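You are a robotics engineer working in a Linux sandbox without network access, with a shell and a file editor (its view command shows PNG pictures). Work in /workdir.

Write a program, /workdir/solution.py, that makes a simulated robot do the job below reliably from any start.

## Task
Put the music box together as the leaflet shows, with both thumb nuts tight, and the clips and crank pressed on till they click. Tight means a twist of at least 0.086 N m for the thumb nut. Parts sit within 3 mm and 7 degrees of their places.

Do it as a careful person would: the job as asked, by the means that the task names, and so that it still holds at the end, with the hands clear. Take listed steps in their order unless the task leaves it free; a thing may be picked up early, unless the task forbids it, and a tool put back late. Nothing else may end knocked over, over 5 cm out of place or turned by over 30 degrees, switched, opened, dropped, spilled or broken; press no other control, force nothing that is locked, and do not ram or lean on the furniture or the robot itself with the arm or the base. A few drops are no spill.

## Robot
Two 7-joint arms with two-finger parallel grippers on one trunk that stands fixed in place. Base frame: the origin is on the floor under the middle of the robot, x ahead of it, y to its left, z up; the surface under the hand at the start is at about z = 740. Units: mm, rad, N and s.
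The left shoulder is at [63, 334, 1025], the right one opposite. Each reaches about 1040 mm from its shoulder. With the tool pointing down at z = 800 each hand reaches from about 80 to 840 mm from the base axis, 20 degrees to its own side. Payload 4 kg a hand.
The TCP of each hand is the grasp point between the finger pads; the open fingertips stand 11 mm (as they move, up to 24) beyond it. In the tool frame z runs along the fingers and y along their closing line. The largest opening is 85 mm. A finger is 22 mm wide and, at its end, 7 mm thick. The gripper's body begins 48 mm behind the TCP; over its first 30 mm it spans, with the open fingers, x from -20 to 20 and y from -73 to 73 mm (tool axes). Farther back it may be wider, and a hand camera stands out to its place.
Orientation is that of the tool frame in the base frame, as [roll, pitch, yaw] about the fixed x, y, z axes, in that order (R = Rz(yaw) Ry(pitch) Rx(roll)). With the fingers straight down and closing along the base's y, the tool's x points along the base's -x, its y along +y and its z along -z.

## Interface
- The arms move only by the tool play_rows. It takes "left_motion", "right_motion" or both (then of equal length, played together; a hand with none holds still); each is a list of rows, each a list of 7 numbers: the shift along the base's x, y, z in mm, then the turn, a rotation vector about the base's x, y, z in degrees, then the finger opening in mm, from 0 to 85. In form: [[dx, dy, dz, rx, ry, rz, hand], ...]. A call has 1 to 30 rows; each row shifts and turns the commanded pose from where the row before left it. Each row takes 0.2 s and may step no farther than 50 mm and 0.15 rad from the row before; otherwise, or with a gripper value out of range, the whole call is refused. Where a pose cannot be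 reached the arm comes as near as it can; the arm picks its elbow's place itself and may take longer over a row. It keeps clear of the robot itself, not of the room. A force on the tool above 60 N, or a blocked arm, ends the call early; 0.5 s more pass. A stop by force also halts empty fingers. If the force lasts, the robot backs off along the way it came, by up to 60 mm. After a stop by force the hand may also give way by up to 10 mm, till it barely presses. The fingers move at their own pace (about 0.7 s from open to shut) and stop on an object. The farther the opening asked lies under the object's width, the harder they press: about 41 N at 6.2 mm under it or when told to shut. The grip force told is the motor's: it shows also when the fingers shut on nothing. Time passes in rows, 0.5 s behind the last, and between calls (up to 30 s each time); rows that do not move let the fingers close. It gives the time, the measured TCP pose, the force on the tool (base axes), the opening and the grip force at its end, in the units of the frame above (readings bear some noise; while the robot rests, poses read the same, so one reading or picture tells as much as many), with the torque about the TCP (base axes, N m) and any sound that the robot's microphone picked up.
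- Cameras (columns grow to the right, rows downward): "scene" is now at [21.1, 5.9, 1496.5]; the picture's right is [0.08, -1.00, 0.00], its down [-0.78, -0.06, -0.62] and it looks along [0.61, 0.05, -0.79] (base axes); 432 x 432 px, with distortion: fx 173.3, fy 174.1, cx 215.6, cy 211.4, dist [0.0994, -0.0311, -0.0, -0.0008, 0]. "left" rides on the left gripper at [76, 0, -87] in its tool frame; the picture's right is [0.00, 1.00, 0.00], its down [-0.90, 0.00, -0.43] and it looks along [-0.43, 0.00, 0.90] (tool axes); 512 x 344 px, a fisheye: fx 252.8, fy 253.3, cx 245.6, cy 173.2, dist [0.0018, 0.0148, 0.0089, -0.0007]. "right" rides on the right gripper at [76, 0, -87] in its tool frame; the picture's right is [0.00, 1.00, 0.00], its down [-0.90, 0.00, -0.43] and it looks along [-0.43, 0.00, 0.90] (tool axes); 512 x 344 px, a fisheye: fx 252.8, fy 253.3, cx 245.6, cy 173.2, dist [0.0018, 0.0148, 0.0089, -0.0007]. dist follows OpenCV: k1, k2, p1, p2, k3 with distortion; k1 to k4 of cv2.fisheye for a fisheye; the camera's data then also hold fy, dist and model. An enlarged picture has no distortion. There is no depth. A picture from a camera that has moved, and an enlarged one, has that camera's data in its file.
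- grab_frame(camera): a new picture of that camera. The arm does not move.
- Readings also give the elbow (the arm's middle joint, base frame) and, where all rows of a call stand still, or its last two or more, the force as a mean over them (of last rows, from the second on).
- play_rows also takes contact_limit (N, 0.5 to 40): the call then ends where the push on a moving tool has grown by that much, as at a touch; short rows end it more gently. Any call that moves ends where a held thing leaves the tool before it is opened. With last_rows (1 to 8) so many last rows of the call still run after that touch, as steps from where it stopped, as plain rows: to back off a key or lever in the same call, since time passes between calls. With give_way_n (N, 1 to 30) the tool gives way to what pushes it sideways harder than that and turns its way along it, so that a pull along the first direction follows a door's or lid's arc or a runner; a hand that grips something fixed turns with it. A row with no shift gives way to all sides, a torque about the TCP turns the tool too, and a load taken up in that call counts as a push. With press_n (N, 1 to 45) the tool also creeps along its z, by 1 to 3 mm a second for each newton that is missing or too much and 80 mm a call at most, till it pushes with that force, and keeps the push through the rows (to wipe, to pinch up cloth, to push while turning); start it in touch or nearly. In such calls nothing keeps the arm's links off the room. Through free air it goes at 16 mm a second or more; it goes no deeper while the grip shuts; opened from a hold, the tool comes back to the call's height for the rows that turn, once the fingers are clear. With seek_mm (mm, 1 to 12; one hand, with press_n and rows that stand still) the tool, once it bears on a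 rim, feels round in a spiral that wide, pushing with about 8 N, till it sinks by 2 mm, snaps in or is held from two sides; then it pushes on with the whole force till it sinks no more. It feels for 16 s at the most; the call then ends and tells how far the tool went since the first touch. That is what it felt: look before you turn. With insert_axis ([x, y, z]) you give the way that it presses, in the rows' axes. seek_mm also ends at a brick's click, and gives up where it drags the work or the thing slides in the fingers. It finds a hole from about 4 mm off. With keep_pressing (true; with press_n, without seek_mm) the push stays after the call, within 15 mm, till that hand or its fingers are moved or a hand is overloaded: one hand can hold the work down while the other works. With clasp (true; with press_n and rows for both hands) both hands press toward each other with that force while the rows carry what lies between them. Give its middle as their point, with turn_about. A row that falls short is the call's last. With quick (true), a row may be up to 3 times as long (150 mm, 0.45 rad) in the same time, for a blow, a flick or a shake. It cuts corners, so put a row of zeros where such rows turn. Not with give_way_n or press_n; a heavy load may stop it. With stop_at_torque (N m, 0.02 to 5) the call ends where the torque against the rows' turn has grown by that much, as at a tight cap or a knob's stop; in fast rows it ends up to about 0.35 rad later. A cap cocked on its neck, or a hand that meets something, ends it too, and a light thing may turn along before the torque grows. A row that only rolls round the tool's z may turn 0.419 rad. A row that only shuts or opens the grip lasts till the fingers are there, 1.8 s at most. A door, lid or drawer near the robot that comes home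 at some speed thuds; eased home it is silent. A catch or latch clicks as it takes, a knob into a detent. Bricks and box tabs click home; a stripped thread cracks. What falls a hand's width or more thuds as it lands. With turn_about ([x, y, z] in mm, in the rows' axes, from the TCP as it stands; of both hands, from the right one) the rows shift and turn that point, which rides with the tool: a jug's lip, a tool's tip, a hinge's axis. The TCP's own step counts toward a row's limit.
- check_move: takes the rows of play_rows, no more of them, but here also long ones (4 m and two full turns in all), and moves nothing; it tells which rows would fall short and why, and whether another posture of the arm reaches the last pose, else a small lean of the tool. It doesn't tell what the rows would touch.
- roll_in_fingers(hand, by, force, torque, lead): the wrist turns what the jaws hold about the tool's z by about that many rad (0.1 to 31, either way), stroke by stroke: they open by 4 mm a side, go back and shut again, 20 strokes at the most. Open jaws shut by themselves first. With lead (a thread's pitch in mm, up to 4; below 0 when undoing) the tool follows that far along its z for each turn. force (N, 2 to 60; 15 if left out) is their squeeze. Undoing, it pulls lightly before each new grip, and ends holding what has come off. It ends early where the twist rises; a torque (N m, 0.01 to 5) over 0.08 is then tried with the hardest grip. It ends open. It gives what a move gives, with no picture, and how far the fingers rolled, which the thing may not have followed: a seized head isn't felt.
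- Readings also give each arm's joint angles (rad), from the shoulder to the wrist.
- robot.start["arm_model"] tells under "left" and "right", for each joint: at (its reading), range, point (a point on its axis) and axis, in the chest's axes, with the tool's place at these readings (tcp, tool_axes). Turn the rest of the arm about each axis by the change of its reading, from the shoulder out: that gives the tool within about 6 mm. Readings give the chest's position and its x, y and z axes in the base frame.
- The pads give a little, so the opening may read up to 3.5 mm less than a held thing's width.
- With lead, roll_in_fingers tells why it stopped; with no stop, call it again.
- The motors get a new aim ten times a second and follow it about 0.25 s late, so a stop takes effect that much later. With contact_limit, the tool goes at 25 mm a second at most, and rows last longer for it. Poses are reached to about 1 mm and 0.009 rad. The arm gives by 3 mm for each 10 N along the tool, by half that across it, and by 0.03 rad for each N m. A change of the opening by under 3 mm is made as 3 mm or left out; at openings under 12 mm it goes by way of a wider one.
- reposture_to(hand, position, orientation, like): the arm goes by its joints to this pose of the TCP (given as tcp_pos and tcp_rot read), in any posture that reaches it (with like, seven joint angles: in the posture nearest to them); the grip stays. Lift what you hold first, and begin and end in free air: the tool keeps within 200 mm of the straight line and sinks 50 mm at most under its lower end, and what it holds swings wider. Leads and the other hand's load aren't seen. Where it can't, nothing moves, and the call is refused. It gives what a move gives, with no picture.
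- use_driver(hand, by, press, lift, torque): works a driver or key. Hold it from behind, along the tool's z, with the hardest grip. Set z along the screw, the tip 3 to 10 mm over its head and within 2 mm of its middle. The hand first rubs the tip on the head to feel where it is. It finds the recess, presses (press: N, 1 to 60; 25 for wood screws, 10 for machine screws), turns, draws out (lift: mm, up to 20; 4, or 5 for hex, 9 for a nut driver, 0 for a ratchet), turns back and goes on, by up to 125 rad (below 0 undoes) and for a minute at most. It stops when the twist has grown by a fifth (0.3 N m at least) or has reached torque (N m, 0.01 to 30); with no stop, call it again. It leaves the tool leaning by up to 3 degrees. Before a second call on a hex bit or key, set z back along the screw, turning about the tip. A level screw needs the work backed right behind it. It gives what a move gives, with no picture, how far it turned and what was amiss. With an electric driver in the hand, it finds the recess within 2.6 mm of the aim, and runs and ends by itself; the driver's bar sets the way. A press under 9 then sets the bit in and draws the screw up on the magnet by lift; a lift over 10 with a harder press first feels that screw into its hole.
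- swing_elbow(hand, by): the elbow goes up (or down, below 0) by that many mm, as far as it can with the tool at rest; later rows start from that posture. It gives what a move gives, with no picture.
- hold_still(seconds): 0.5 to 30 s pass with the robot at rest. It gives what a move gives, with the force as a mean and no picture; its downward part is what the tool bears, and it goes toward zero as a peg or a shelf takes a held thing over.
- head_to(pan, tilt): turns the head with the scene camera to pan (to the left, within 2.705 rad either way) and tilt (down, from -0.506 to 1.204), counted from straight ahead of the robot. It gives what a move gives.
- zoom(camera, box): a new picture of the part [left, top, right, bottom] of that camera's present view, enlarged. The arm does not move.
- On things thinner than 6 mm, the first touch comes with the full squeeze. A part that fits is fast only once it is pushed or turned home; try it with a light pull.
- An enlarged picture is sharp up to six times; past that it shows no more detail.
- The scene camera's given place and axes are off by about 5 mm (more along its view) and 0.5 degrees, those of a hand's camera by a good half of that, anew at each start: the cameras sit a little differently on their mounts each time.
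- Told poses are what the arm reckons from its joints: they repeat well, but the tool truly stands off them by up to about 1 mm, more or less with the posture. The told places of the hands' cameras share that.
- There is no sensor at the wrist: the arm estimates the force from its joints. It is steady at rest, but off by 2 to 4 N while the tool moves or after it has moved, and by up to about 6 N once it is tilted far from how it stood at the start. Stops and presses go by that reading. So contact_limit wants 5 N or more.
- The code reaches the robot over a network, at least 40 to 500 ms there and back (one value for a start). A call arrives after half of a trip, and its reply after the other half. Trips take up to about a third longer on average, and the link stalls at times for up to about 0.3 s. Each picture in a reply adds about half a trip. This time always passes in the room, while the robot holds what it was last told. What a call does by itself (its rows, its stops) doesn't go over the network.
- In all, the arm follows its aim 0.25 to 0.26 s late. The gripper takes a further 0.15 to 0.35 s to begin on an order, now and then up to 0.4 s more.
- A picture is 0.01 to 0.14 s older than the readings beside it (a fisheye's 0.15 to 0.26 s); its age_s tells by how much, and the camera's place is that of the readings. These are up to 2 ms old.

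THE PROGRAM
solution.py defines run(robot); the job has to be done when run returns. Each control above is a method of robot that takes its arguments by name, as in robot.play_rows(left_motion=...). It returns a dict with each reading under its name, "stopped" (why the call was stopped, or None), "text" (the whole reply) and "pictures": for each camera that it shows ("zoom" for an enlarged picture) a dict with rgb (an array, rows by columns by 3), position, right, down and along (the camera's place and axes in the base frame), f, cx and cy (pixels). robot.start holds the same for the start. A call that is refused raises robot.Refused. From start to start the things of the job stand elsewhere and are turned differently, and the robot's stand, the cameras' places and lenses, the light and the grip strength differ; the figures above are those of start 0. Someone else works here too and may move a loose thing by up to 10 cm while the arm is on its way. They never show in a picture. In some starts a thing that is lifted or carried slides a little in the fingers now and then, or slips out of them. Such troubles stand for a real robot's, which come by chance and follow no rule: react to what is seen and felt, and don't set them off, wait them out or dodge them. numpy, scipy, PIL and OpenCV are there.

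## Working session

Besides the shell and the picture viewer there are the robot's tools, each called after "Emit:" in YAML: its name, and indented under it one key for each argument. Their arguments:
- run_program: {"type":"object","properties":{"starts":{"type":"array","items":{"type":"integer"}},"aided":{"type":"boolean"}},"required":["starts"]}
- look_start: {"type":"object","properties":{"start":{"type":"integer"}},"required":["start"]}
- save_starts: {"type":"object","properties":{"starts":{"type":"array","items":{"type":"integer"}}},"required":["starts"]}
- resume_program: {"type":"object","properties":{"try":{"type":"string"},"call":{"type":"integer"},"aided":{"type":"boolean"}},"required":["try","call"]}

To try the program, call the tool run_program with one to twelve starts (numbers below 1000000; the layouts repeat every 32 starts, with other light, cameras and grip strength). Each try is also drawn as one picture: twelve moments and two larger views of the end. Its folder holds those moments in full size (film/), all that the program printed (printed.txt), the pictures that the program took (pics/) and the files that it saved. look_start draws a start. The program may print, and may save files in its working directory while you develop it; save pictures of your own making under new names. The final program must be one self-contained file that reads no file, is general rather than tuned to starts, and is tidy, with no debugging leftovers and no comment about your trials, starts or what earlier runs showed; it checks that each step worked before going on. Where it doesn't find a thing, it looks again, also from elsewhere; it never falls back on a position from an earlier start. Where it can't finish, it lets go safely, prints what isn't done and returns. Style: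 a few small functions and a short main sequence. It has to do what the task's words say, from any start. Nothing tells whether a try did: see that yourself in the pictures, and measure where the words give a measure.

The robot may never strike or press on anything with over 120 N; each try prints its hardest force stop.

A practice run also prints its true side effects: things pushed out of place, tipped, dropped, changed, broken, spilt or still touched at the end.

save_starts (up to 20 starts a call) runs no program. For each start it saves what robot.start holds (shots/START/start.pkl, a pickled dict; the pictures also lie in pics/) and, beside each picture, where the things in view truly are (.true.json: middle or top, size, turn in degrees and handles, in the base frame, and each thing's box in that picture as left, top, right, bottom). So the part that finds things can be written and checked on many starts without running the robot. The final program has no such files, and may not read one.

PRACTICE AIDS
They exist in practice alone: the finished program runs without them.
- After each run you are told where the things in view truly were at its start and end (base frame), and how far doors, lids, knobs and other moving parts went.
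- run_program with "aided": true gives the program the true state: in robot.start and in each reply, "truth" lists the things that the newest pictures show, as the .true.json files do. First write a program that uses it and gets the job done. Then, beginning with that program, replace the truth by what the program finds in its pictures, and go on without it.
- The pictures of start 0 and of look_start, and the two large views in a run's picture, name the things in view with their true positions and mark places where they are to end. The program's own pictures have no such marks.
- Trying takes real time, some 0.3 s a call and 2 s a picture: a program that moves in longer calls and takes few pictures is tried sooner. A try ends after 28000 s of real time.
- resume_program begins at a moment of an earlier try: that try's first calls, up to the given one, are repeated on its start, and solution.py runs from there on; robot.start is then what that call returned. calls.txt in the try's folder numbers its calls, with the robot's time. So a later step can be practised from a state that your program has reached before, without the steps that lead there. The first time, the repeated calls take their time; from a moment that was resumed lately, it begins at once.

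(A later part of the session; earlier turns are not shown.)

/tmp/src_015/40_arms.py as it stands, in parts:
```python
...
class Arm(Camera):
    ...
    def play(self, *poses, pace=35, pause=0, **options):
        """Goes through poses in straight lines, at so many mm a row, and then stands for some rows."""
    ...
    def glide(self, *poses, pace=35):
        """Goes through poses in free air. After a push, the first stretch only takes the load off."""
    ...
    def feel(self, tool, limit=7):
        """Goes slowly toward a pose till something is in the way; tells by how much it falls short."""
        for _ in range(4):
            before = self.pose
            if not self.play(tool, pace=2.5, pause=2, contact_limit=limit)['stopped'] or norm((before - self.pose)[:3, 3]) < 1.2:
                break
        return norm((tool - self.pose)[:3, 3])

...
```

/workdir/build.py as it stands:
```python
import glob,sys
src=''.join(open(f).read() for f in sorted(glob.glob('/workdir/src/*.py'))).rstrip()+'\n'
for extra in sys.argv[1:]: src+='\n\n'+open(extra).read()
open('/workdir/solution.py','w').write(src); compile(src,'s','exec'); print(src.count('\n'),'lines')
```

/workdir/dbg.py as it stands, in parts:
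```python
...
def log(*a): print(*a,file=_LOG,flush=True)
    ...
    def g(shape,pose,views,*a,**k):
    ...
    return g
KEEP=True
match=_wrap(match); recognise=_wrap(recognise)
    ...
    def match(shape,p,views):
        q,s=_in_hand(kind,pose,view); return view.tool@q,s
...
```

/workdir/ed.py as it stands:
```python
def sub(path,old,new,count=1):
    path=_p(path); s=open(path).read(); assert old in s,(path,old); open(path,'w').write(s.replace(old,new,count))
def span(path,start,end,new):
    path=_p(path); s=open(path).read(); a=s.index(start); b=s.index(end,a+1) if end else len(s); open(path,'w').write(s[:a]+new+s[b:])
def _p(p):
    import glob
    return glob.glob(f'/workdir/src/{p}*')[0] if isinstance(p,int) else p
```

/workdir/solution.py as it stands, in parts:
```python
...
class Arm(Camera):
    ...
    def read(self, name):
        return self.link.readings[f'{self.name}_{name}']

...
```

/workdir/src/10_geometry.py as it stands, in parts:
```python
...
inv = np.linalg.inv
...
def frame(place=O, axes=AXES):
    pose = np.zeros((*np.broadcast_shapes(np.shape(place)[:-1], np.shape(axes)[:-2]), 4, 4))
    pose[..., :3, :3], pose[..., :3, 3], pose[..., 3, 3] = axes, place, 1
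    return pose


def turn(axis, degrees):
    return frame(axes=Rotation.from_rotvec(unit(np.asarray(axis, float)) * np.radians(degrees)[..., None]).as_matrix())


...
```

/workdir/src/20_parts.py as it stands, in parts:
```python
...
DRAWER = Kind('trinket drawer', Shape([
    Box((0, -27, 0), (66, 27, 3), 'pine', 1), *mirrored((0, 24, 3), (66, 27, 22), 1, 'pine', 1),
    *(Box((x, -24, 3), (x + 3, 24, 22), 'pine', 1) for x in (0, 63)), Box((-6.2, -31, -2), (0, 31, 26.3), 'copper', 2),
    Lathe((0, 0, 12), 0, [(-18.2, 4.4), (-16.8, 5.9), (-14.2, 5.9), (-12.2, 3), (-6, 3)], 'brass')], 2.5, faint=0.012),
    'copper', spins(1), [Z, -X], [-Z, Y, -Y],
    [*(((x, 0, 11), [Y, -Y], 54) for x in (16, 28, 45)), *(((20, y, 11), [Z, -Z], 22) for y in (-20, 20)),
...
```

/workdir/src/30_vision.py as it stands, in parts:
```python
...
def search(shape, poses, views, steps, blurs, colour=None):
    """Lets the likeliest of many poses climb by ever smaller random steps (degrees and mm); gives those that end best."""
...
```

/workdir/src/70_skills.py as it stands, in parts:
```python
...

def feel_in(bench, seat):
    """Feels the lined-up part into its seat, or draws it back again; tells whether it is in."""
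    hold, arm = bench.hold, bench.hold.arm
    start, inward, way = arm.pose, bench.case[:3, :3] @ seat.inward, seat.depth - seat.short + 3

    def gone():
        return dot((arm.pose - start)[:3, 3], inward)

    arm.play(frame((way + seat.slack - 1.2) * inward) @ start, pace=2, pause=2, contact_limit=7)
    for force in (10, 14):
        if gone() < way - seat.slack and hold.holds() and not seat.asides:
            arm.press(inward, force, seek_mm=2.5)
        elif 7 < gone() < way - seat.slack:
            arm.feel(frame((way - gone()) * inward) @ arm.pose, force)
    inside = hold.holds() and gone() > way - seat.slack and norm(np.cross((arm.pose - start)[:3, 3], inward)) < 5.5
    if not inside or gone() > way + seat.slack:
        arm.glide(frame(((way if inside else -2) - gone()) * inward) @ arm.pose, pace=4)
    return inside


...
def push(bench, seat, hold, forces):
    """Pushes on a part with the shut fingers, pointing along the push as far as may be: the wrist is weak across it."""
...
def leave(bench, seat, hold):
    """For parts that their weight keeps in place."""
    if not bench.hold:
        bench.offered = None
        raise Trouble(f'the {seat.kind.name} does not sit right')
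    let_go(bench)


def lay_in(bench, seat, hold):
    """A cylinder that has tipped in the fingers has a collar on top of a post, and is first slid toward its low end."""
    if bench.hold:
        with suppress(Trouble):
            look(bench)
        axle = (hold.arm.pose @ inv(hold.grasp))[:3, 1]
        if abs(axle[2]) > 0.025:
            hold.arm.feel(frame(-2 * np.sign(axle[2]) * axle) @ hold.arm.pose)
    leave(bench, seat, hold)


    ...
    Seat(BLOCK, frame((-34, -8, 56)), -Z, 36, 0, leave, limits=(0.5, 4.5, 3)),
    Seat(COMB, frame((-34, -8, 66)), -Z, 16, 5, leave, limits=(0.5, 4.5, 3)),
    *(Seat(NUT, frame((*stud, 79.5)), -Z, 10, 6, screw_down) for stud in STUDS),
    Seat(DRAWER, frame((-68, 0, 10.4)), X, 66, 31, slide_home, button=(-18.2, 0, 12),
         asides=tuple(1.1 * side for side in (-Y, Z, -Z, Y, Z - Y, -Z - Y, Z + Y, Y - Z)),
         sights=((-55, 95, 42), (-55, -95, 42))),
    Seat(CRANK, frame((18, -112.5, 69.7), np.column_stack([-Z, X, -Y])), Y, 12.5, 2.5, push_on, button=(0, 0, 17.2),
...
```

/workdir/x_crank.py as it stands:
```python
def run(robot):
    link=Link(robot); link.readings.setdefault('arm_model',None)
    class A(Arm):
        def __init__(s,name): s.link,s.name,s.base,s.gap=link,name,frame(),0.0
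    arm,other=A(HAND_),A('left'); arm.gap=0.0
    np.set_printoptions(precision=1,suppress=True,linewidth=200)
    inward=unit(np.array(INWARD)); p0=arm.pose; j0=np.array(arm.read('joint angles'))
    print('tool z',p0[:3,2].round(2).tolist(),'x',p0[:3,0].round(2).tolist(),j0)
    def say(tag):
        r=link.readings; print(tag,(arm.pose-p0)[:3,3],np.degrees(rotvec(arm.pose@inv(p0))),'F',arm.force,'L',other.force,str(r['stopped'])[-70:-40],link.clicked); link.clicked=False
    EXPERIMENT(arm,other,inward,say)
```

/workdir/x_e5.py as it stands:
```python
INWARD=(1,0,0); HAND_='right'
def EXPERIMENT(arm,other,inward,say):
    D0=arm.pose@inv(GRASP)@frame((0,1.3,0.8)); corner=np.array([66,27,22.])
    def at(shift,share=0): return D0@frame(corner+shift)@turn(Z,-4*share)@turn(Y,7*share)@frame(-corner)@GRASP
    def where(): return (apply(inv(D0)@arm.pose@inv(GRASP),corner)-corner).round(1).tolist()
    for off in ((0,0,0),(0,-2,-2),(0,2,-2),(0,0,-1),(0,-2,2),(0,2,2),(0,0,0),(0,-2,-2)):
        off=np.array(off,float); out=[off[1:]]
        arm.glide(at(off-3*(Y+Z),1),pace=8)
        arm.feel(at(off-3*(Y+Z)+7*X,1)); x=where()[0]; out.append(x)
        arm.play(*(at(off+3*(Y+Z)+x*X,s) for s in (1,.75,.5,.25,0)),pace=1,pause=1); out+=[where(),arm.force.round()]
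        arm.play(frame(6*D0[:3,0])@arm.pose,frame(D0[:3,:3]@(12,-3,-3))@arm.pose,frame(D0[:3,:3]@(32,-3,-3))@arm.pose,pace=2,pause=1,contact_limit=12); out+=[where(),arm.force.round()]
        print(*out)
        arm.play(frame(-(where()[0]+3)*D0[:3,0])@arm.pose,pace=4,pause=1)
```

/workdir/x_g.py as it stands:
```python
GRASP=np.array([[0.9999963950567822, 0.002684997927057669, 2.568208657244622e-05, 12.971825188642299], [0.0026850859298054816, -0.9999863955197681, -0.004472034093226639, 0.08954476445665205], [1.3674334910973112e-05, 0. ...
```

```bash
cd /workdir && ls -p | grep -v / | tr '\n' ' '; echo; ls -la keep src | cut -c24-; diff -rq src keep/src_042 && echo same_as_042; grep -c "Blocked" src/*.py | tr '\n' ' '; grep -n "11 \* X\|across" src/*.py | cut -c1-120; ls runs/042_start92 | wc -l; ls runs/042_start92 | head -5; ls runs/044_start92; ls data | head -20 | tr '\n' ' '
```

```text
NOTES.md base0.py bias.py build.py cal0.pkl clips.py dbg.py dd.py dev.py dv.py e.py ed.py ev.sh fixdata.py gt.py homes.py lg.sh m_abs.py m_all.py m_case.py m_cov.py m_cov2.py m_cov3.py m_cyl.py m_dr.py m_dr2.py m_drop.py m_drop2.py m_f.py m_fing.py m_fix.py m_g.py m_hand.py m_hand2.py m_hand3.py m_hand4.py m_like.py m_parts.py m_parts2.py m_plan.py m_plan2.py m_rec.py m_rec2.py m_scenes.py m_t.py mont.py pecks.py res.py scores.py seeks.py slips.py solution.py t.py t2.py t_fly.py t_leaf.py tab.py x1.py x2.py x_collect.py x_e5.py 


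nt 4096 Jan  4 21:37 .
nt 4096 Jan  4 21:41 ..
nt 4096 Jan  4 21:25 004_start0
nt 4096 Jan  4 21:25 005_start0
nt 4096 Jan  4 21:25 006_start0
nt 4096 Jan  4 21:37 src_036
nt 4096 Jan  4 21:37 src_037
nt 4096 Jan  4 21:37 src_042



nt  4096 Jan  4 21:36 .
nt  4096 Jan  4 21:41 ..
nt 14954 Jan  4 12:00 10_geometry.py
nt  7783 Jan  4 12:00 20_parts.py
nt 17451 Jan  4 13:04 30_vision.py
nt  9642 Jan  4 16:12 40_arms.py
nt 10830 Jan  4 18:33 50_planning.py
nt 10696 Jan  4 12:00 60_bench.py
nt 21793 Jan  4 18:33 70_skills.py
Only in src: 10_geometry.py
Only in src: 20_parts.py
Only in src: 30_vision.py
Only in src: 40_arms.py
Only in src: 50_planning.py
Only in src: 60_bench.py
Only in src: 70_skills.py
src/10_geometry.py:0 src/20_parts.py:0 src/30_vision.py:0 src/40_arms.py:3 src/50_planning.py:0 src/60_bench.py:0 src/70_skills.py:2 src/10_geometry.py:273:        across = norm(offset - along[..., None] * self.rods[:, 3:6]) - self.rods[:, 8]
src/10_geometry.py:274:        to_rods = np.maximum(across, np.maximum(self.rods[:, 6] - along, along - self.rods[:, 7])
src/10_geometry.py:309:        both, across = first + second, np.cross(tangent, eye - point)
src/10_geometry.py:310:        nearness = smooth * radius / np.maximum(dot(across, across), 1)
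src/10_geometry.py:311:        out = unit(unit(across) + nearness[:, None] * np.cross(across, tangent))
src/10_geometry.py:324:            across = np.cross(tangents, sight)
src/10_geometry.py:325:            edges = drawn(weights * norm(across), SAMPLES)
src/10_geometry.py:326:            beside = np.vstack([points + side * (2 + self.radius / 25) * unit(across) for side in
src/30_vision.py:87:            across, down = self.slope(1)
src/30_vision.py:88:            ridges = np.dstack([dot(down, down) - dot(across, across), -2 * dot(across, down)])
src/30_vision.py:97:        across, down = (cv2.remap(g, where, None, cv2.INTER_LINEAR) for g in self.slope(2 if reach >
src/30_vision.py:99:        strength = np.maximum(norm(across * nx + down * ny) - norm(down * nx - across * ny), 0)
src/50_planning.py:137:    contacts = np.outer(np.sign(leans[:, 2, 0].round(3)), 11 * X) + tip_of(0) * Z
src/50_planning.py:153:    """A way for the hand, and the points of its load, up, across and down to a pose."""
src/70_skills.py:254:    """Pushes on a part with the shut fingers, pointing along the push as far as may be: the wrist 
src/70_skills.py:259:    across = max(forces) * norm(np.cross(tools[:, :3, 2], inward))
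src/70_skills.py:260:    tool = tools[np.argmin(cost + 6 * beyond(across, 0, 55) + apart(tools, arm.pose) / 150)]
0
calls.txt
film
film.png
printed.txt
solution.py
0.pkl 1.pkl 10.pkl 12.pkl 14.pkl 16.pkl 18.pkl 2.pkl 3.pkl 5.pkl 6.pkl 7.pkl 8.pkl 9.pkl cov.pkl gt.pkl scenes.pkl - 042 (unaided dbg + faked blocks; 85-90, 92-97): 12/12. keep/src_042
```

```bash
cd /workdir && cp src/*.py keep/src_042/ && python3 - <<'EOF'
s=open('runs/044_start92/solution.py').read()
a=s.rindex('def run(robot):'); b=s.rindex('GRASP=np.array'); c=s.rindex('INWARD=(1,0,0)')
open('x_crank.py','w').write(s[a:b].rstrip()+'\n'); open('x_g.py','w').write(s[b:c].rstrip()+'\n')
EOF
python3 build.py && cp solution.py keep/solution_042_plain.py; du -sh . runs keep shots data | tr '\n' ' '; find runs -maxdepth 2 \( -name 'd[0-9][0-9][0-9].pkl' -o -name 'd[0-9][0-9][0-9].jpg' \) -delete; du -sh runs; ls runs/*/log.txt | wc -l; python3 build.py x_crank.py x_g.py x_e5.py && tail -12 solution.py | head -5 | cut -c1-100
```

```text
1869 lines
11G	. 468M	runs
66
1900 lines
def EXPERIMENT(arm,other,inward,say):
    D0=arm.pose@inv(GRASP)@frame((0,1.3,0.8)); corner=np.array([66,27,22.])
    def at(shift,share=0): return D0@frame(corner+shift)@turn(Z,-4*share)@turn(Y,7*share)@frame(-cor
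    def where(): return (apply(inv(D0)@arm.pose@inv(GRASP),corner)-corner).round(1).tolist()
    for off in ((0,0,0),(0,-2,-2),(0,2,-2),(0,0,-1),(0,-2,2),(0,2,2),(0,0,0),(0,-2,-2)):
```

Emit:
resume_program:
  try: "042_start92"
  call: 372

```text
start 92: the program ran to its end; ended at 1440 s after 40 calls; force stops 0; side effects: music clip2 is still touched; music drawer is still touched; picture: runs/045_start92/film.png
truly, at the start (base frame, mm): pin cylinder middle [681.0, 276.0, 772.0], turned 1.0 degrees; comb block middle [483.0, 64.0, 758.0], turned 45.0 degrees; steel comb middle [500.0, 181.0, 759.0], turned -89.0 degrees; flywheel middle [457.0, -182.0, 767.0], turned -122.0 degrees; trinket drawer middle [521.0, -437.0, 761.0], turned -180.0 degrees; clear cover middle [676.0, -418.0, 788.0], turned 180.0 degrees; bearing clip middle [736.0, 224.0, 754.0], turned -34.0 degrees; bearing clip middle [446.0, 283.0, 754.0], turned -23.0 degrees; thumb nut middle [733.0, 123.0, 755.0], turned 106.0 degrees; thumb nut middle [448.0, 130.0, 755.0], turned 63.0 degrees; crank middle [490.0, -335.0, 763.0], turned 121.0 degrees; music box work board middle [587.0, -27.0, 758.0], turned -89.0 degrees; music box case middle [632.0, -26.0, 789.0], turned -89.0 degrees
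truly, at the end (base frame, mm): pin cylinder middle [653.0, -62.0, 818.0], turned 1.0 degrees; comb block middle [601.0, -37.0, 804.0], turned 91.0 degrees; steel comb middle [612.0, -36.0, 817.0], turned -90.0 degrees; flywheel middle [608.0, 40.0, 813.0], turned -33.0 degrees; trinket drawer middle [516.0, -30.0, 768.0], turned -89.0 degrees; clear cover middle [679.0, -421.0, 788.0], turned 180.0 degrees; bearing clip middle [653.0, -90.0, 825.0], turned -91.0 degrees; bearing clip middle [652.0, 22.0, 825.0], turned 90.0 degrees; thumb nut middle [601.0, -61.0, 827.0], turned -106.0 degrees; thumb nut middle [601.0, -13.0, 827.0], turned 57.0 degrees; crank middle [491.0, -336.0, 763.0], turned 121.0 degrees; music box work board middle [589.0, -28.0, 758.0], turned -89.0 degrees; music box case middle [635.0, -28.0, 789.0], turned -90.0 degrees; music box leaflet middle [942.0, 41.0, 873.0], turned -109.0 degrees
tool z [0.01, -0.01, -1.0] x [1.0, 0.01, 0.01] [ 0.6  0.8  0.   1.5  0.   0.8 -0.6]
[0. 0.] 5.7 [5.7, 0.6, 0.2] [-2. -3. -3.] [38.8, -0.4, -0.5] [-1.  1. -0.]
[-2. -2.] 5.8 [7.8, 0.4, 1.0] [-0. -2.  0.] [39.2, -0.8, -0.7] [-4.  3.  2.]
[ 2. -2.] 6.3 [4.5, 0.3, -1.2] [-8. -7.  1.] [4.7, 0.4, -1.3] [-3. -1.  1.]
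[ 0. -1.] 6.6 [7.5, -0.0, 0.1] [-2. -5. -2.] [39.0, -0.8, -0.9] [-1.  0.  0.]
[-2.  2.] 6.9 [6.3, 0.2, 2.5] [-4. -3. -4.] [38.3, -0.8, 0.3] [-3.  0. -2.]
[2. 2.] 6.9 [6.5, -0.1, 2.3] [-3. -6. -1.] [38.0, 0.0, 0.4] [-3. -5.  1.]
[0. 0.] 6.8 [6.8, 0.0, 1.0] [-1. -4. -0.] [39.0, 0.2, 0.3] [-1. -1.  1.]
[-2. -2.] 7.5 [7.5, -0.0, 1.1] [-1. -2.  0.] [39.0, -1.4, -0.4] [-3.  1.  5.]
```

```bash
cd /workdir && cat > e4.py <<'EOF'
from ed import *
sub(70,'''def feel_in(bench, seat):''','''def corner_first(hold):
    """Puts a corner of the lined-up drawer into the mouth, lays it into the mouth's own corner and straightens up there."""
    arm, corner = hold.arm, inv(hold.grasp) @ frame((66, 27, 22))
    start = arm.pose @ corner

    def tool(ahead, aside, cant):
        return start @ frame((ahead, aside, aside)) @ turn(Z, -4 * cant) @ turn(Y, 7 * cant) @ inv(corner)

    arm.glide(tool(0, -3, 1), pace=8)
    ahead = 9 - arm.feel(tool(9, -3, 1))
    arm.play(tool(ahead, 3.5, 1), tool(ahead, 3.5, 0), tool(11, 3, 0), tool(17, 0, 0), pace=1.2, contact_limit=16)


def feel_in(bench, seat):''')
sub(70,'''    arm.play(frame((way + seat.slack - 1.2)''','''    if seat.kind is DRAWER:
        corner_first(hold)
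    arm.play(frame((way + seat.slack - 1.2)''')
sub(70,'''         asides=tuple(1.1 * side for side in (-Y, Z, -Z, Y, Z - Y, -Z - Y, Z + Y, Y - Z)),
         sights=''','''         asides=(Z, Z - Y, Z + Y, -Z), sights=''')
sub(70,'''def lay_in(bench, seat, hold):''','''def tap_down(bench, seat, hold):
    """The comb may cock on the studs as it drops, so it gets a light push between them."""
    leave(bench, seat, hold)
    push(bench, seat, hold, [10])


def lay_in(bench, seat, hold):''')
sub(70,'''-Z, 16, 5, leave, limits''','''-Z, 16, 5, tap_down, button=(0, 0, 6), limits''')
EOF
python3 e4.py && sed -i 's/^KEEP=True/KEEP=False/' dbg.py && python3 build.py dbg.py && awk 'length>130' src/*.py
cat > m_ins.py <<'EOF'
import re,glob,sys,numpy as np
num=lambda s:np.array(s.split(),float)
name,ax=sys.argv[1],int(sys.argv[2])
for f in sorted(glob.glob('runs/*/log.txt')):
    if int(f[5:8])<int(sys.argv[3]): continue
    for s in [s for s in open(f).read().split('===== ') if s.startswith('fill '+name)]:
        line=f[14:].split('/')[0]; last={}
        for l in s.split('\n'):
            if l.startswith('PLAN'): line+=' |'+re.search(r'cost \S+ (\w)',l)[1]+'/'.join(re.search(r'tilts (\d+) (\d+)',l).groups())+('' if 'last=True' in l else 'rest')
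            if l.startswith('TROUBLE'): line+=' T:'+l[-14:].replace(' ','_')
            m=re.match(r'(\d+) ([lr]) (\w+) n(\d+) d\[(.*?)\] -> \[(.*?)\] F\[(.*?)\] g([\d.]+)/(\d+)',l)
            if not m: continue
            p,d=num(m[6]),num(m[5]); sg=-1 if ax==2 else 1; pr=re.search(r"press_n': (\d+)",l)
            if m[2] in last:
                if float(m[8])>2 and int(m[9])>10 and re.search("'contact_limit': (7|16)",l) and d[ax]*sg>3: line+=' %s%.0f%s'%('c'*(': 16' in l),(p-last[m[2]])[ax]*sg,'*'*('stopped' in l))
                elif pr and pr[1] not in('40','4'): line+=' %s%s:%.0f%s'%('s' if 'seek' in l else 'p',pr[1],(p-last[m[2]])[ax]*sg,'B'*('blocked' in l))
            if 'heard' in l: line+='!'+re.search(r"heard': '(\w+)",l)[1][:2]
            last[m[2]]=p
        print(line,end='; ')
print()
EOF
```

```text
1975 lines
```

Emit:
run_program:
  starts: [98,99,100,101,102,103,104,105,106,107,114,121]

```text
start 98: the program ran to its end; ended at 1606 s after 495 calls; force stops 0; side effects: none; picture: runs/046_start98/film.png
truly, at the start (base frame, mm): pin cylinder middle [762.0, 317.0, 772.0], turned -2.0 degrees; comb block middle [515.0, 311.0, 758.0], turned 60.0 degrees; steel comb middle [576.0, 232.0, 759.0], turned -92.0 degrees; flywheel middle [512.0, -3.0, 767.0], turned 22.0 degrees; trinket drawer middle [521.0, -332.0, 765.0], turned -136.0 degrees; clear cover middle [800.0, -330.0, 788.0], turned -63.0 degrees; bearing clip middle [528.0, 451.0, 751.0], turned 88.0 degrees; bearing clip middle [811.0, 239.0, 754.0], turned 55.0 degrees; thumb nut middle [579.0, 164.0, 755.0], turned 5.0 degrees; thumb nut middle [527.0, 109.0, 755.0], turned -81.0 degrees; crank middle [654.0, -260.0, 763.0], turned -5.0 degrees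; music box work board middle [652.0, 19.0, 758.0], turned -92.0 degrees; music box case middle [697.0, 18.0, 789.0], turned -92.0 degrees
truly, at the end (base frame, mm): pin cylinder middle [720.0, -10.0, 818.0], turned -180.0 degrees; comb block middle [669.0, 14.0, 804.0], turned 90.0 degrees; steel comb middle [680.0, 14.0, 817.0], turned -90.0 degrees; flywheel middle [676.0, 91.0, 813.0], turned 38.0 degrees; trinket drawer middle [658.0, 22.0, 769.0], turned -90.0 degrees; clear cover middle [701.0, 22.0, 828.0], turned -90.0 degrees; bearing clip middle [720.0, -40.0, 825.0], turned -91.0 degrees; bearing clip middle [720.0, 72.0, 825.0], turned 91.0 degrees; thumb nut middle [668.0, -10.0, 827.0], turned -11.0 degrees; thumb nut middle [668.0, 38.0, 827.0], turned -64.0 degrees; crank middle [721.0, -110.0, 806.0], turned 0.0 degrees
Trying again: the bearing clip is not in the fingers.
The music box is put together.

start 99: the program ran to its end; ended at 1320 s after 543 calls; force stops 0; side effects: music nut1 on the floor; picture: runs/046_start99/film.png
truly, at the start (base frame, mm): pin cylinder middle [782.0, 298.0, 772.0], turned -2.0 degrees; comb block middle [709.0, 432.0, 756.0], turned 99.0 degrees; steel comb middle [596.0, 212.0, 759.0], turned -92.0 degrees; flywheel middle [563.0, 13.0, 767.0], turned 4.0 degrees; trinket drawer middle [621.0, -413.0, 761.0], turned -90.0 degrees; clear cover middle [832.0, -319.0, 788.0], turned -25.0 degrees; bearing clip middle [635.0, 291.0, 754.0], turned -176.0 degrees; bearing clip middle [519.0, 354.0, 752.0], turned 178.0 degrees; thumb nut middle [507.0, 231.0, 748.0], turned -29.0 degrees; thumb nut middle [736.0, 315.0, 755.0], turned 67.0 degrees; crank middle [653.0, -285.0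, 763.0], turned 39.0 degrees; music box work board middle [674.0, -1.0, 758.0], turned -92.0 degrees; music box case middle [719.0, -2.0, 789.0], turned -92.0 degrees
truly, at the end (base frame, mm): pin cylinder middle [736.0, -37.0, 818.0], turned 178.0 degrees; comb block middle [686.0, -9.0, 804.0], turned 88.0 degrees; steel comb middle [697.0, -9.0, 817.0], turned -92.0 degrees; flywheel middle [696.0, 67.0, 813.0], turned 94.0 degrees; trinket drawer middle [621.0, -413.0, 761.0], turned -90.0 degrees; clear cover middle [833.0, -319.0, 788.0], turned -25.0 degrees; bearing clip middle [739.0, 47.0, 825.0], turned 87.0 degrees; bearing clip middle [736.0, -65.0, 825.0], turned -92.0 degrees; thumb nut middle [570.0, 56.0, 8.0], turned -75.0 degrees; thumb nut middle [766.0, 325.0, 758.0], turned 22.0 degrees; crank middle [654.0, -286.0, 763.0], turned 39.0 degrees
Trying again: the bearing clip is not in its seat.
Trying again: no hand can get at the thumb nut as it lies.
Trying again: no hand can get at the thumb nut as it lies.
Trying again: no hand can get at the thumb nut as it lies.
Trying again: no hand can get at the thumb nut as it lies.
Trying again: no hand can get at the thumb nut as it lies.
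Trying again: no hand can get at the thumb nut as it lies.
Trying again: no hand can get at the thumb nut as it lies.
Trying again: no hand can get at the thumb nut as it lies.
Trying again: no hand can get at the thumb nut as it lies.
Stopped: no hand can get at the thumb nut as it lies. Not fitted: thumb nut, thumb nut, trinket drawer, crank, clear cover.

start 100: the program ran to its end; ended at 1557 s after 445 calls; force stops 0; side effects: none; picture: runs/046_start100/film.png
truly, at the start (base frame, mm): pin cylinder middle [642.0, 200.0, 772.0], turned 0.0 degrees; comb block middle [448.0, -125.0, 758.0], turned -57.0 degrees; steel comb middle [459.0, 108.0, 759.0], turned -90.0 degrees; flywheel middle [497.0, -264.0, 767.0], turned 150.0 degrees; trinket drawer middle [471.0, -510.0, 763.0], turned 41.0 degrees; clear cover middle [620.0, -391.0, 789.0], turned -90.0 degrees; bearing clip middle [592.0, 82.0, 754.0], turned -145.0 degrees; bearing clip middle [398.0, 211.0, 754.0], turned -179.0 degrees; thumb nut middle [475.0, -3.0, 755.0], turned -67.0 degrees; thumb nut middle [397.0, -22.0, 755.0], turned -155.0 degrees; crank middle [540.0, -390.0, 763.0], turned -179.0 degrees; music box case middle [589.0, -102.0, 789.0], turned -90.0 degrees; music box work board middle [544.0, -102.0, 758.0], turned -90.0 degrees
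truly, at the end (base frame, mm): pin cylinder middle [607.0, -135.0, 818.0], turned 179.0 degrees; comb block middle [555.0, -110.0, 804.0], turned -91.0 degrees; steel comb middle [566.0, -110.0, 817.0], turned -91.0 degrees; flywheel middle [564.0, -33.0, 813.0], turned 105.0 degrees; trinket drawer middle [545.0, -101.0, 769.0], turned -91.0 degrees; clear cover middle [589.0, -101.0, 828.0], turned -91.0 degrees; bearing clip middle [607.0, -52.0, 825.0], turned 89.0 degrees; bearing clip middle [606.0, -164.0, 825.0], turned -90.0 degrees; thumb nut middle [555.0, -86.0, 827.0], turned -43.0 degrees; thumb nut middle [554.0, -134.0, 827.0], turned 133.0 degrees; crank middle [606.0, -235.0, 806.0], turned -1.0 degrees
The music box is put together.

start 101: the program ran to its end; ended at 1729 s after 556 calls; force stops 0; side effects: none; picture: runs/046_start101/film.png
truly, at the start (base frame, mm): pin cylinder middle [639.0, 376.0, 772.0], turned 0.0 degrees; comb block middle [381.0, 75.0, 758.0], turned -165.0 degrees; steel comb middle [456.0, 284.0, 759.0], turned -90.0 degrees; flywheel middle [710.0, 167.0, 759.0], turned 126.0 degrees; trinket drawer middle [457.0, -299.0, 767.0], turned 100.0 degrees; clear cover middle [615.0, -297.0, 789.0], turned 115.0 degrees; bearing clip middle [564.0, 201.0, 754.0], turned -79.0 degrees; bearing clip middle [405.0, 219.0, 754.0], turned -153.0 degrees; thumb nut middle [552.0, 387.0, 755.0], turned 85.0 degrees; thumb nut middle [486.0, 354.0, 755.0], turned -109.0 degrees; crank middle [447.0, -201.0, 767.0], turned -90.0 degrees; music box case middle [585.0, 75.0, 789.0], turned -90.0 degrees; music box work board middle [540.0, 75.0, 758.0], turned -90.0 degrees
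truly, at the end (base frame, mm): pin cylinder middle [606.0, 41.0, 818.0], turned 179.0 degrees; comb block middle [555.0, 66.0, 804.0], turned 89.0 degrees; steel comb middle [565.0, 66.0, 817.0], turned -90.0 degrees; flywheel middle [563.0, 143.0, 813.0], turned 65.0 degrees; trinket drawer middle [544.0, 74.0, 769.0], turned -91.0 degrees; clear cover middle [589.0, 75.0, 828.0], turned -90.0 degrees; bearing clip middle [606.0, 12.0, 825.0], turned -90.0 degrees; bearing clip middle [607.0, 124.0, 825.0], turned 88.0 degrees; thumb nut middle [555.0, 90.0, 827.0], turned 71.0 degrees; thumb nut middle [554.0, 42.0, 827.0], turned -145.0 degrees; crank middle [605.0, -58.0, 806.0], turned -1.0 degrees
The music box is put together.

start 102: the program ran to its end; ended at 1772 s after 506 calls; force stops 0; side effects: none; picture: runs/046_start102/film.png
truly, at the start (base frame, mm): pin cylinder middle [703.0, 346.0, 772.0], turned 0.0 degrees; comb block middle [546.0, 358.0, 758.0], turned -130.0 degrees; steel comb middle [520.0, 254.0, 759.0], turned -90.0 degrees; flywheel middle [429.0, 51.0, 759.0], turned -4.0 degrees; trinket drawer middle [748.0, -302.0, 761.0], turned 164.0 degrees; clear cover middle [638.0, -323.0, 789.0], turned 89.0 degrees; bearing clip middle [465.0, 327.0, 754.0], turned 111.0 degrees; bearing clip middle [716.0, 208.0, 754.0], turned -131.0 degrees; thumb nut middle [527.0, 168.0, 755.0], turned 13.0 degrees; thumb nut middle [519.0, 447.0, 755.0], turned 126.0 degrees; crank middle [474.0, -237.0, 763.0], turned -41.0 degrees; music box case middle [649.0, 44.0, 789.0], turned -90.0 degrees; music box work board middle [604.0, 44.0, 758.0], turned -90.0 degrees; music box leaflet middle [925.0, -55.0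, 873.0], turned -89.0 degrees
truly, at the end (base frame, mm): pin cylinder middle [671.0, 12.0, 818.0], turned 0.0 degrees; comb block middle [619.0, 36.0, 804.0], turned -90.0 degrees; steel comb middle [630.0, 36.0, 817.0], turned -90.0 degrees; flywheel middle [627.0, 114.0, 813.0], turned 25.0 degrees; trinket drawer middle [609.0, 45.0, 769.0], turned -90.0 degrees; clear cover middle [654.0, 44.0, 828.0], turned -90.0 degrees; bearing clip middle [671.0, 95.0, 825.0], turned 89.0 degrees; bearing clip middle [671.0, -17.0, 825.0], turned -89.0 degrees; thumb nut middle [619.0, 61.0, 827.0], turned -88.0 degrees; thumb nut middle [619.0, 13.0, 827.0], turned 115.0 degrees; crank middle [672.0, -87.0, 806.0], turned 0.0 degrees
Trying again: the left arm was stopped in row 13 (left hand): the held thing left the tool; the commanded pose is now the measured one.
Trying again: the thumb nut is no longer where it was.
The music box is put together.

start 103: the program ran to its end; ended at 1721 s after 538 calls; force stops 0; side effects: none; picture: runs/046_start103/film.png
truly, at the start (base frame, mm): pin cylinder middle [658.0, 246.0, 772.0], turned -5.0 degrees; comb block middle [396.0, 112.0, 758.0], turned 89.0 degrees; steel comb middle [468.0, 171.0, 759.0], turned -95.0 degrees; flywheel middle [475.0, -277.0, 767.0], turned -20.0 degrees; trinket drawer middle [447.0, -389.0, 767.0], turned -5.0 degrees; clear cover middle [649.0, -365.0, 789.0], turned 6.0 degrees; bearing clip middle [687.0, 26.0, 754.0], turned 49.0 degrees; bearing clip middle [601.0, 390.0, 748.0], turned 69.0 degrees; thumb nut middle [395.0, 379.0, 748.0], turned -164.0 degrees; thumb nut middle [409.0, 282.0, 755.0], turned 86.0 degrees; crank middle [517.0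, -361.0, 763.0], turned -157.0 degrees; music box case middle [578.0, -49.0, 789.0], turned -95.0 degrees; music box work board middle [533.0, -46.0, 758.0], turned -95.0 degrees; music box leaflet middle [836.0, 7.0, 873.0], turned -100.0 degrees
truly, at the end (base frame, mm): pin cylinder middle [602.0, -79.0, 818.0], turned 176.0 degrees; comb block middle [552.0, -52.0, 804.0], turned 87.0 degrees; steel comb middle [563.0, -52.0, 817.0], turned -93.0 degrees; flywheel middle [564.0, 25.0, 813.0], turned -79.0 degrees; trinket drawer middle [542.0, -43.0, 769.0], turned -94.0 degrees; clear cover middle [586.0, -45.0, 828.0], turned -93.0 degrees; bearing clip middle [607.0, 3.0, 825.0], turned 86.0 degrees; bearing clip middle [600.0, -109.0, 825.0], turned -92.0 degrees; thumb nut middle [550.0, -75.0, 827.0], turned -179.0 degrees; thumb nut middle [553.0, -27.0, 827.0], turned 136.0 degrees; crank middle [595.0, -179.0, 806.0], turned -4.0 degrees
Trying again: the trinket drawer is no longer where it was.
The music box is put together.

start 104: the program ran to its end; ended at 1675 s after 522 calls; force stops 0; side effects: none; picture: runs/046_start104/film.png
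truly, at the start (base frame, mm): pin cylinder middle [755.0, 242.0, 772.0], turned 3.0 degrees; comb block middle [522.0, -83.0, 758.0], turned 43.0 degrees; steel comb middle [576.0, 143.0, 759.0], turned -88.0 degrees; flywheel middle [507.0, -200.0, 759.0], turned 48.0 degrees; trinket drawer middle [565.0, -386.0, 761.0], turned 173.0 degrees; clear cover middle [837.0, -390.0, 789.0], turned -177.0 degrees; bearing clip middle [801.0, 343.0, 754.0], turned -29.0 degrees; bearing clip middle [528.0, 26.0, 754.0], turned 153.0 degrees; thumb nut middle [667.0, 201.0, 755.0], turned -65.0 degrees; thumb nut middle [734.0, 370.0, 751.0], turned -17.0 degrees; crank middle [669.0, -343.0, 763.0], turned 154.0 degrees; music box work board middle [668.0, -63.0, 758.0], turned -88.0 degrees; music box case middle [713.0, -61.0, 789.0], turned -88.0 degrees
truly, at the end (base frame, mm): pin cylinder middle [736.0, -94.0, 818.0], turned 3.0 degrees; comb block middle [683.0, -72.0, 804.0], turned 92.0 degrees; steel comb middle [695.0, -71.0, 817.0], turned -88.0 degrees; flywheel middle [688.0, 5.0, 813.0], turned -27.0 degrees; trinket drawer middle [673.0, -64.0, 769.0], turned -88.0 degrees; clear cover middle [717.0, -63.0, 828.0], turned -88.0 degrees; bearing clip middle [737.0, -124.0, 825.0], turned -89.0 degrees; bearing clip middle [733.0, -12.0, 825.0], turned 92.0 degrees; thumb nut middle [682.0, -48.0, 827.0], turned -83.0 degrees; thumb nut middle [684.0, -96.0, 827.0], turned 98.0 degrees; crank middle [741.0, -194.0, 806.0], turned 2.0 degrees
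Trying again: the left arm was stopped in row 9 (left hand): the held thing left the tool; the commanded pose is now the measured one.
The music box is put together.

start 105: the program ran to its end; ended at 1492 s after 500 calls; force stops 0; side effects: none; picture: runs/046_start105/film.png
truly, at the start (base frame, mm): pin cylinder middle [666.0, 299.0, 772.0], turned 1.0 degrees; comb block middle [736.0, 230.0, 756.0], turned -126.0 degrees; steel comb middle [484.0, 204.0, 759.0], turned -89.0 degrees; flywheel middle [747.0, -36.0, 759.0], turned 110.0 degrees; trinket drawer middle [472.0, -410.0, 761.0], turned -141.0 degrees; clear cover middle [670.0, -353.0, 789.0], turned 108.0 degrees; bearing clip middle [420.0, 108.0, 754.0], turned -2.0 degrees; bearing clip middle [399.0, 356.0, 752.0], turned -179.0 degrees; thumb nut middle [584.0, 222.0, 755.0], turned -141.0 degrees; thumb nut middle [657.0, 176.0, 755.0], turned 157.0 degrees; crank middle [464.0, -276.0, 763.0], turned 166.0 degrees; music box case middle [617.0, -4.0, 789.0], turned -89.0 degrees; music box work board middle [572.0, -5.0, 758.0], turned -89.0 degrees
truly, at the end (base frame, mm): pin cylinder middle [637.0, -37.0, 818.0], turned 1.0 degrees; comb block middle [585.0, -13.0, 804.0], turned -89.0 degrees; steel comb middle [596.0, -13.0, 817.0], turned -89.0 degrees; flywheel middle [592.0, 64.0, 813.0], turned 10.0 degrees; trinket drawer middle [575.0, -5.0, 769.0], turned -89.0 degrees; clear cover middle [619.0, -5.0, 828.0], turned -89.0 degrees; bearing clip middle [636.0, 45.0, 825.0], turned 90.0 degrees; bearing clip middle [638.0, -67.0, 825.0], turned -88.0 degrees; thumb nut middle [585.0, 11.0, 827.0], turned -175.0 degrees; thumb nut middle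 [585.0, -37.0, 827.0], turned 141.0 degrees; crank middle [638.0, -137.0, 806.0], turned 1.0 degrees
Trying again: the flywheel is no longer where it was.
The music box is put together.

start 106: the program ran to its end; ended at 1491 s after 509 calls; force stops 0; side effects: none; picture: runs/046_start106/film.png
truly, at the start (base frame, mm): pin cylinder middle [704.0, 227.0, 772.0], turned 3.0 degrees; comb block middle [482.0, -42.0, 758.0], turned -19.0 degrees; steel comb middle [526.0, 126.0, 759.0], turned -87.0 degrees; flywheel middle [515.0, -112.0, 767.0], turned -54.0 degrees; trinket drawer middle [533.0, -508.0, 761.0], turned -127.0 degrees; clear cover middle [690.0, -401.0, 789.0], turned 60.0 degrees; bearing clip middle [439.0, 142.0, 748.0], turned 11.0 degrees; bearing clip middle [525.0, 251.0, 754.0], turned -78.0 degrees; thumb nut middle [771.0, 91.0, 755.0], turned -9.0 degrees; thumb nut middle [507.0, 47.0, 755.0], turned 123.0 degrees; crank middle [528.0, -397.0, 763.0], turned 156.0 degrees; music box work board middle [621.0, -79.0, 758.0], turned -87.0 degrees; music box case middle [666.0, -77.0, 789.0], turned -87.0 degrees
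truly, at the end (base frame, mm): pin cylinder middle [689.0, -110.0, 818.0], turned 3.0 degrees; comb block middle [637.0, -87.0, 804.0], turned -88.0 degrees; steel comb middle [647.0, -87.0, 817.0], turned -87.0 degrees; flywheel middle [641.0, -10.0, 813.0], turned -131.0 degrees; trinket drawer middle [626.0, -80.0, 769.0], turned -87.0 degrees; clear cover middle [670.0, -78.0, 828.0], turned -87.0 degrees; bearing clip middle [691.0, -139.0, 825.0], turned 93.0 degrees; bearing clip middle [686.0, -27.0, 825.0], turned 93.0 degrees; thumb nut middle [638.0, -112.0, 827.0], turned 178.0 degrees; thumb nut middle [635.0, -64.0, 827.0], turned 36.0 degrees; crank middle [694.0, -209.0, 806.0], turned 3.0 degrees
The music box is put together.

start 107: the program ran to its end; ended at 1449 s after 488 calls; force stops 0; side effects: none; picture: runs/046_start107/film.png
truly, at the start (base frame, mm): pin cylinder middle [744.0, 309.0, 772.0], turned -4.0 degrees; comb block middle [460.0, 96.0, 757.0], turned 0.0 degrees; steel comb middle [554.0, 232.0, 759.0], turned -95.0 degrees; flywheel middle [626.0, -180.0, 767.0], turned 144.0 degrees; trinket drawer middle [598.0, -309.0, 761.0], turned -97.0 degrees; clear cover middle [742.0, -324.0, 789.0], turned 57.0 degrees; bearing clip middle [614.0, 324.0, 754.0], turned -9.0 degrees; bearing clip middle [566.0, 371.0, 754.0], turned 1.0 degrees; thumb nut middle [757.0, 170.0, 755.0], turned 96.0 degrees; thumb nut middle [494.0, 56.0, 755.0], turned 84.0 degrees; crank middle [487.0, -367.0, 763.0], turned -159.0 degrees; music box case middle [666.0, 13.0, 789.0], turned -95.0 degrees; music box work board middle [621.0, 16.0, 758.0], turned -95.0 degrees
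truly, at the end (base frame, mm): pin cylinder middle [688.0, -17.0, 818.0], turned -3.0 degrees; comb block middle [637.0, 10.0, 804.0], turned -93.0 degrees; steel comb middle [649.0, 10.0, 817.0], turned -93.0 degrees; flywheel middle [649.0, 86.0, 813.0], turned -155.0 degrees; trinket drawer middle [628.0, 19.0, 769.0], turned -93.0 degrees; clear cover middle [672.0, 16.0, 828.0], turned -93.0 degrees; bearing clip middle [687.0, -47.0, 825.0], turned -94.0 degrees; bearing clip middle [692.0, 65.0, 825.0], turned 86.0 degrees; thumb nut middle [636.0, -14.0, 827.0], turned 86.0 degrees; thumb nut middle [639.0, 34.0, 827.0], turned 55.0 degrees; crank middle [682.0, -117.0, 806.0], turned -3.0 degrees
The music box is put together.

start 114: the program ran to its end; ended at 1556 s after 473 calls; force stops 0; side effects: none; picture: runs/046_start114/film.png
truly, at the start (base frame, mm): pin cylinder middle [628.0, 289.0, 772.0], turned 2.0 degrees; comb block middle [705.0, -98.0, 757.0], turned 6.0 degrees; steel comb middle [447.0, 192.0, 759.0], turned -88.0 degrees; flywheel middle [398.0, -450.0, 759.0], turned 50.0 degrees; trinket drawer middle [498.0, -385.0, 767.0], turned -102.0 degrees; clear cover middle [675.0, -373.0, 789.0], turned 169.0 degrees; bearing clip middle [585.0, 154.0, 754.0], turned -36.0 degrees; bearing clip middle [387.0, 314.0, 754.0], turned 11.0 degrees; thumb nut middle [658.0, 138.0, 755.0], turned 90.0 degrees; thumb nut middle [494.0, 128.0, 755.0], turned -60.0 degrees; crank middle [484.0, -298.0, 763.0], turned -72.0 degrees; music box case middle [582.0, -14.0, 789.0], turned -88.0 degrees; music box work board middle [537.0, -15.0, 758.0], turned -88.0 degrees
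truly, at the end (base frame, mm): pin cylinder middle [603.0, -47.0, 818.0], turned 1.0 degrees; comb block middle [551.0, -23.0, 804.0], turned 91.0 degrees; steel comb middle [562.0, -24.0, 817.0], turned -88.0 degrees; flywheel middle [557.0, 53.0, 813.0], turned -30.0 degrees; trinket drawer middle [540.0, -15.0, 769.0], turned -89.0 degrees; clear cover middle [584.0, -15.0, 828.0], turned -89.0 degrees; bearing clip middle [604.0, -76.0, 825.0], turned -88.0 degrees; bearing clip middle [601.0, 36.0, 825.0], turned 91.0 degrees; thumb nut middle [550.0, 0.0, 827.0], turned 19.0 degrees; thumb nut middle [551.0, -48.0, 827.0], turned 12.0 degrees; crank middle [606.0, -147.0, 806.0], turned 1.0 degrees
The music box is put together.

start 121: the program ran to its end; ended at 1643 s after 509 calls; force stops 0; side effects: none; picture: runs/046_start121/film.png
truly, at the start (base frame, mm): pin cylinder middle [742.0, 308.0, 772.0], turned 6.0 degrees; comb block middle [561.0, 353.0, 758.0], turned 111.0 degrees; steel comb middle [569.0, 199.0, 759.0], turned -85.0 degrees; flywheel middle [515.0, -198.0, 759.0], turned 18.0 degrees; trinket drawer middle [655.0, -407.0, 764.0], turned 56.0 degrees; clear cover middle [839.0, -333.0, 789.0], turned -14.0 degrees; bearing clip middle [628.0, 130.0, 754.0], turned -104.0 degrees; bearing clip middle [647.0, 215.0, 754.0], turned 61.0 degrees; thumb nut middle [527.0, 279.0, 755.0], turned 22.0 degrees; thumb nut middle [493.0, 373.0, 755.0], turned -125.0 degrees; crank middle [571.0, -276.0, 763.0], turned 2.0 degrees; music box work board middle [672.0, -2.0, 758.0], turned -85.0 degrees; music box case middle [717.0, 2.0, 789.0], turned -85.0 degrees
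truly, at the end (base frame, mm): pin cylinder middle [741.0, -30.0, 818.0], turned 5.0 degrees; comb block middle [687.0, -10.0, 804.0], turned -85.0 degrees; steel comb middle [698.0, -8.0, 817.0], turned -85.0 degrees; flywheel middle [688.0, 68.0, 813.0], turned -42.0 degrees; trinket drawer middle [676.0, -2.0, 769.0], turned -85.0 degrees; clear cover middle [720.0, 1.0, 828.0], turned -85.0 degrees; bearing clip middle [743.0, -59.0, 825.0], turned 95.0 degrees; bearing clip middle [734.0, 53.0, 825.0], turned 95.0 degrees; thumb nut middle [685.0, 14.0, 827.0], turned 18.0 degrees; thumb nut middle [689.0, -34.0, 827.0], turned -119.0 degrees; crank middle [749.0, -129.0, 806.0], turned 5.0 degrees
Trying again: the left arm was stopped in row 7 (left hand): the held thing left the tool; the commanded pose is now the measured one.
The music box is put together.
```

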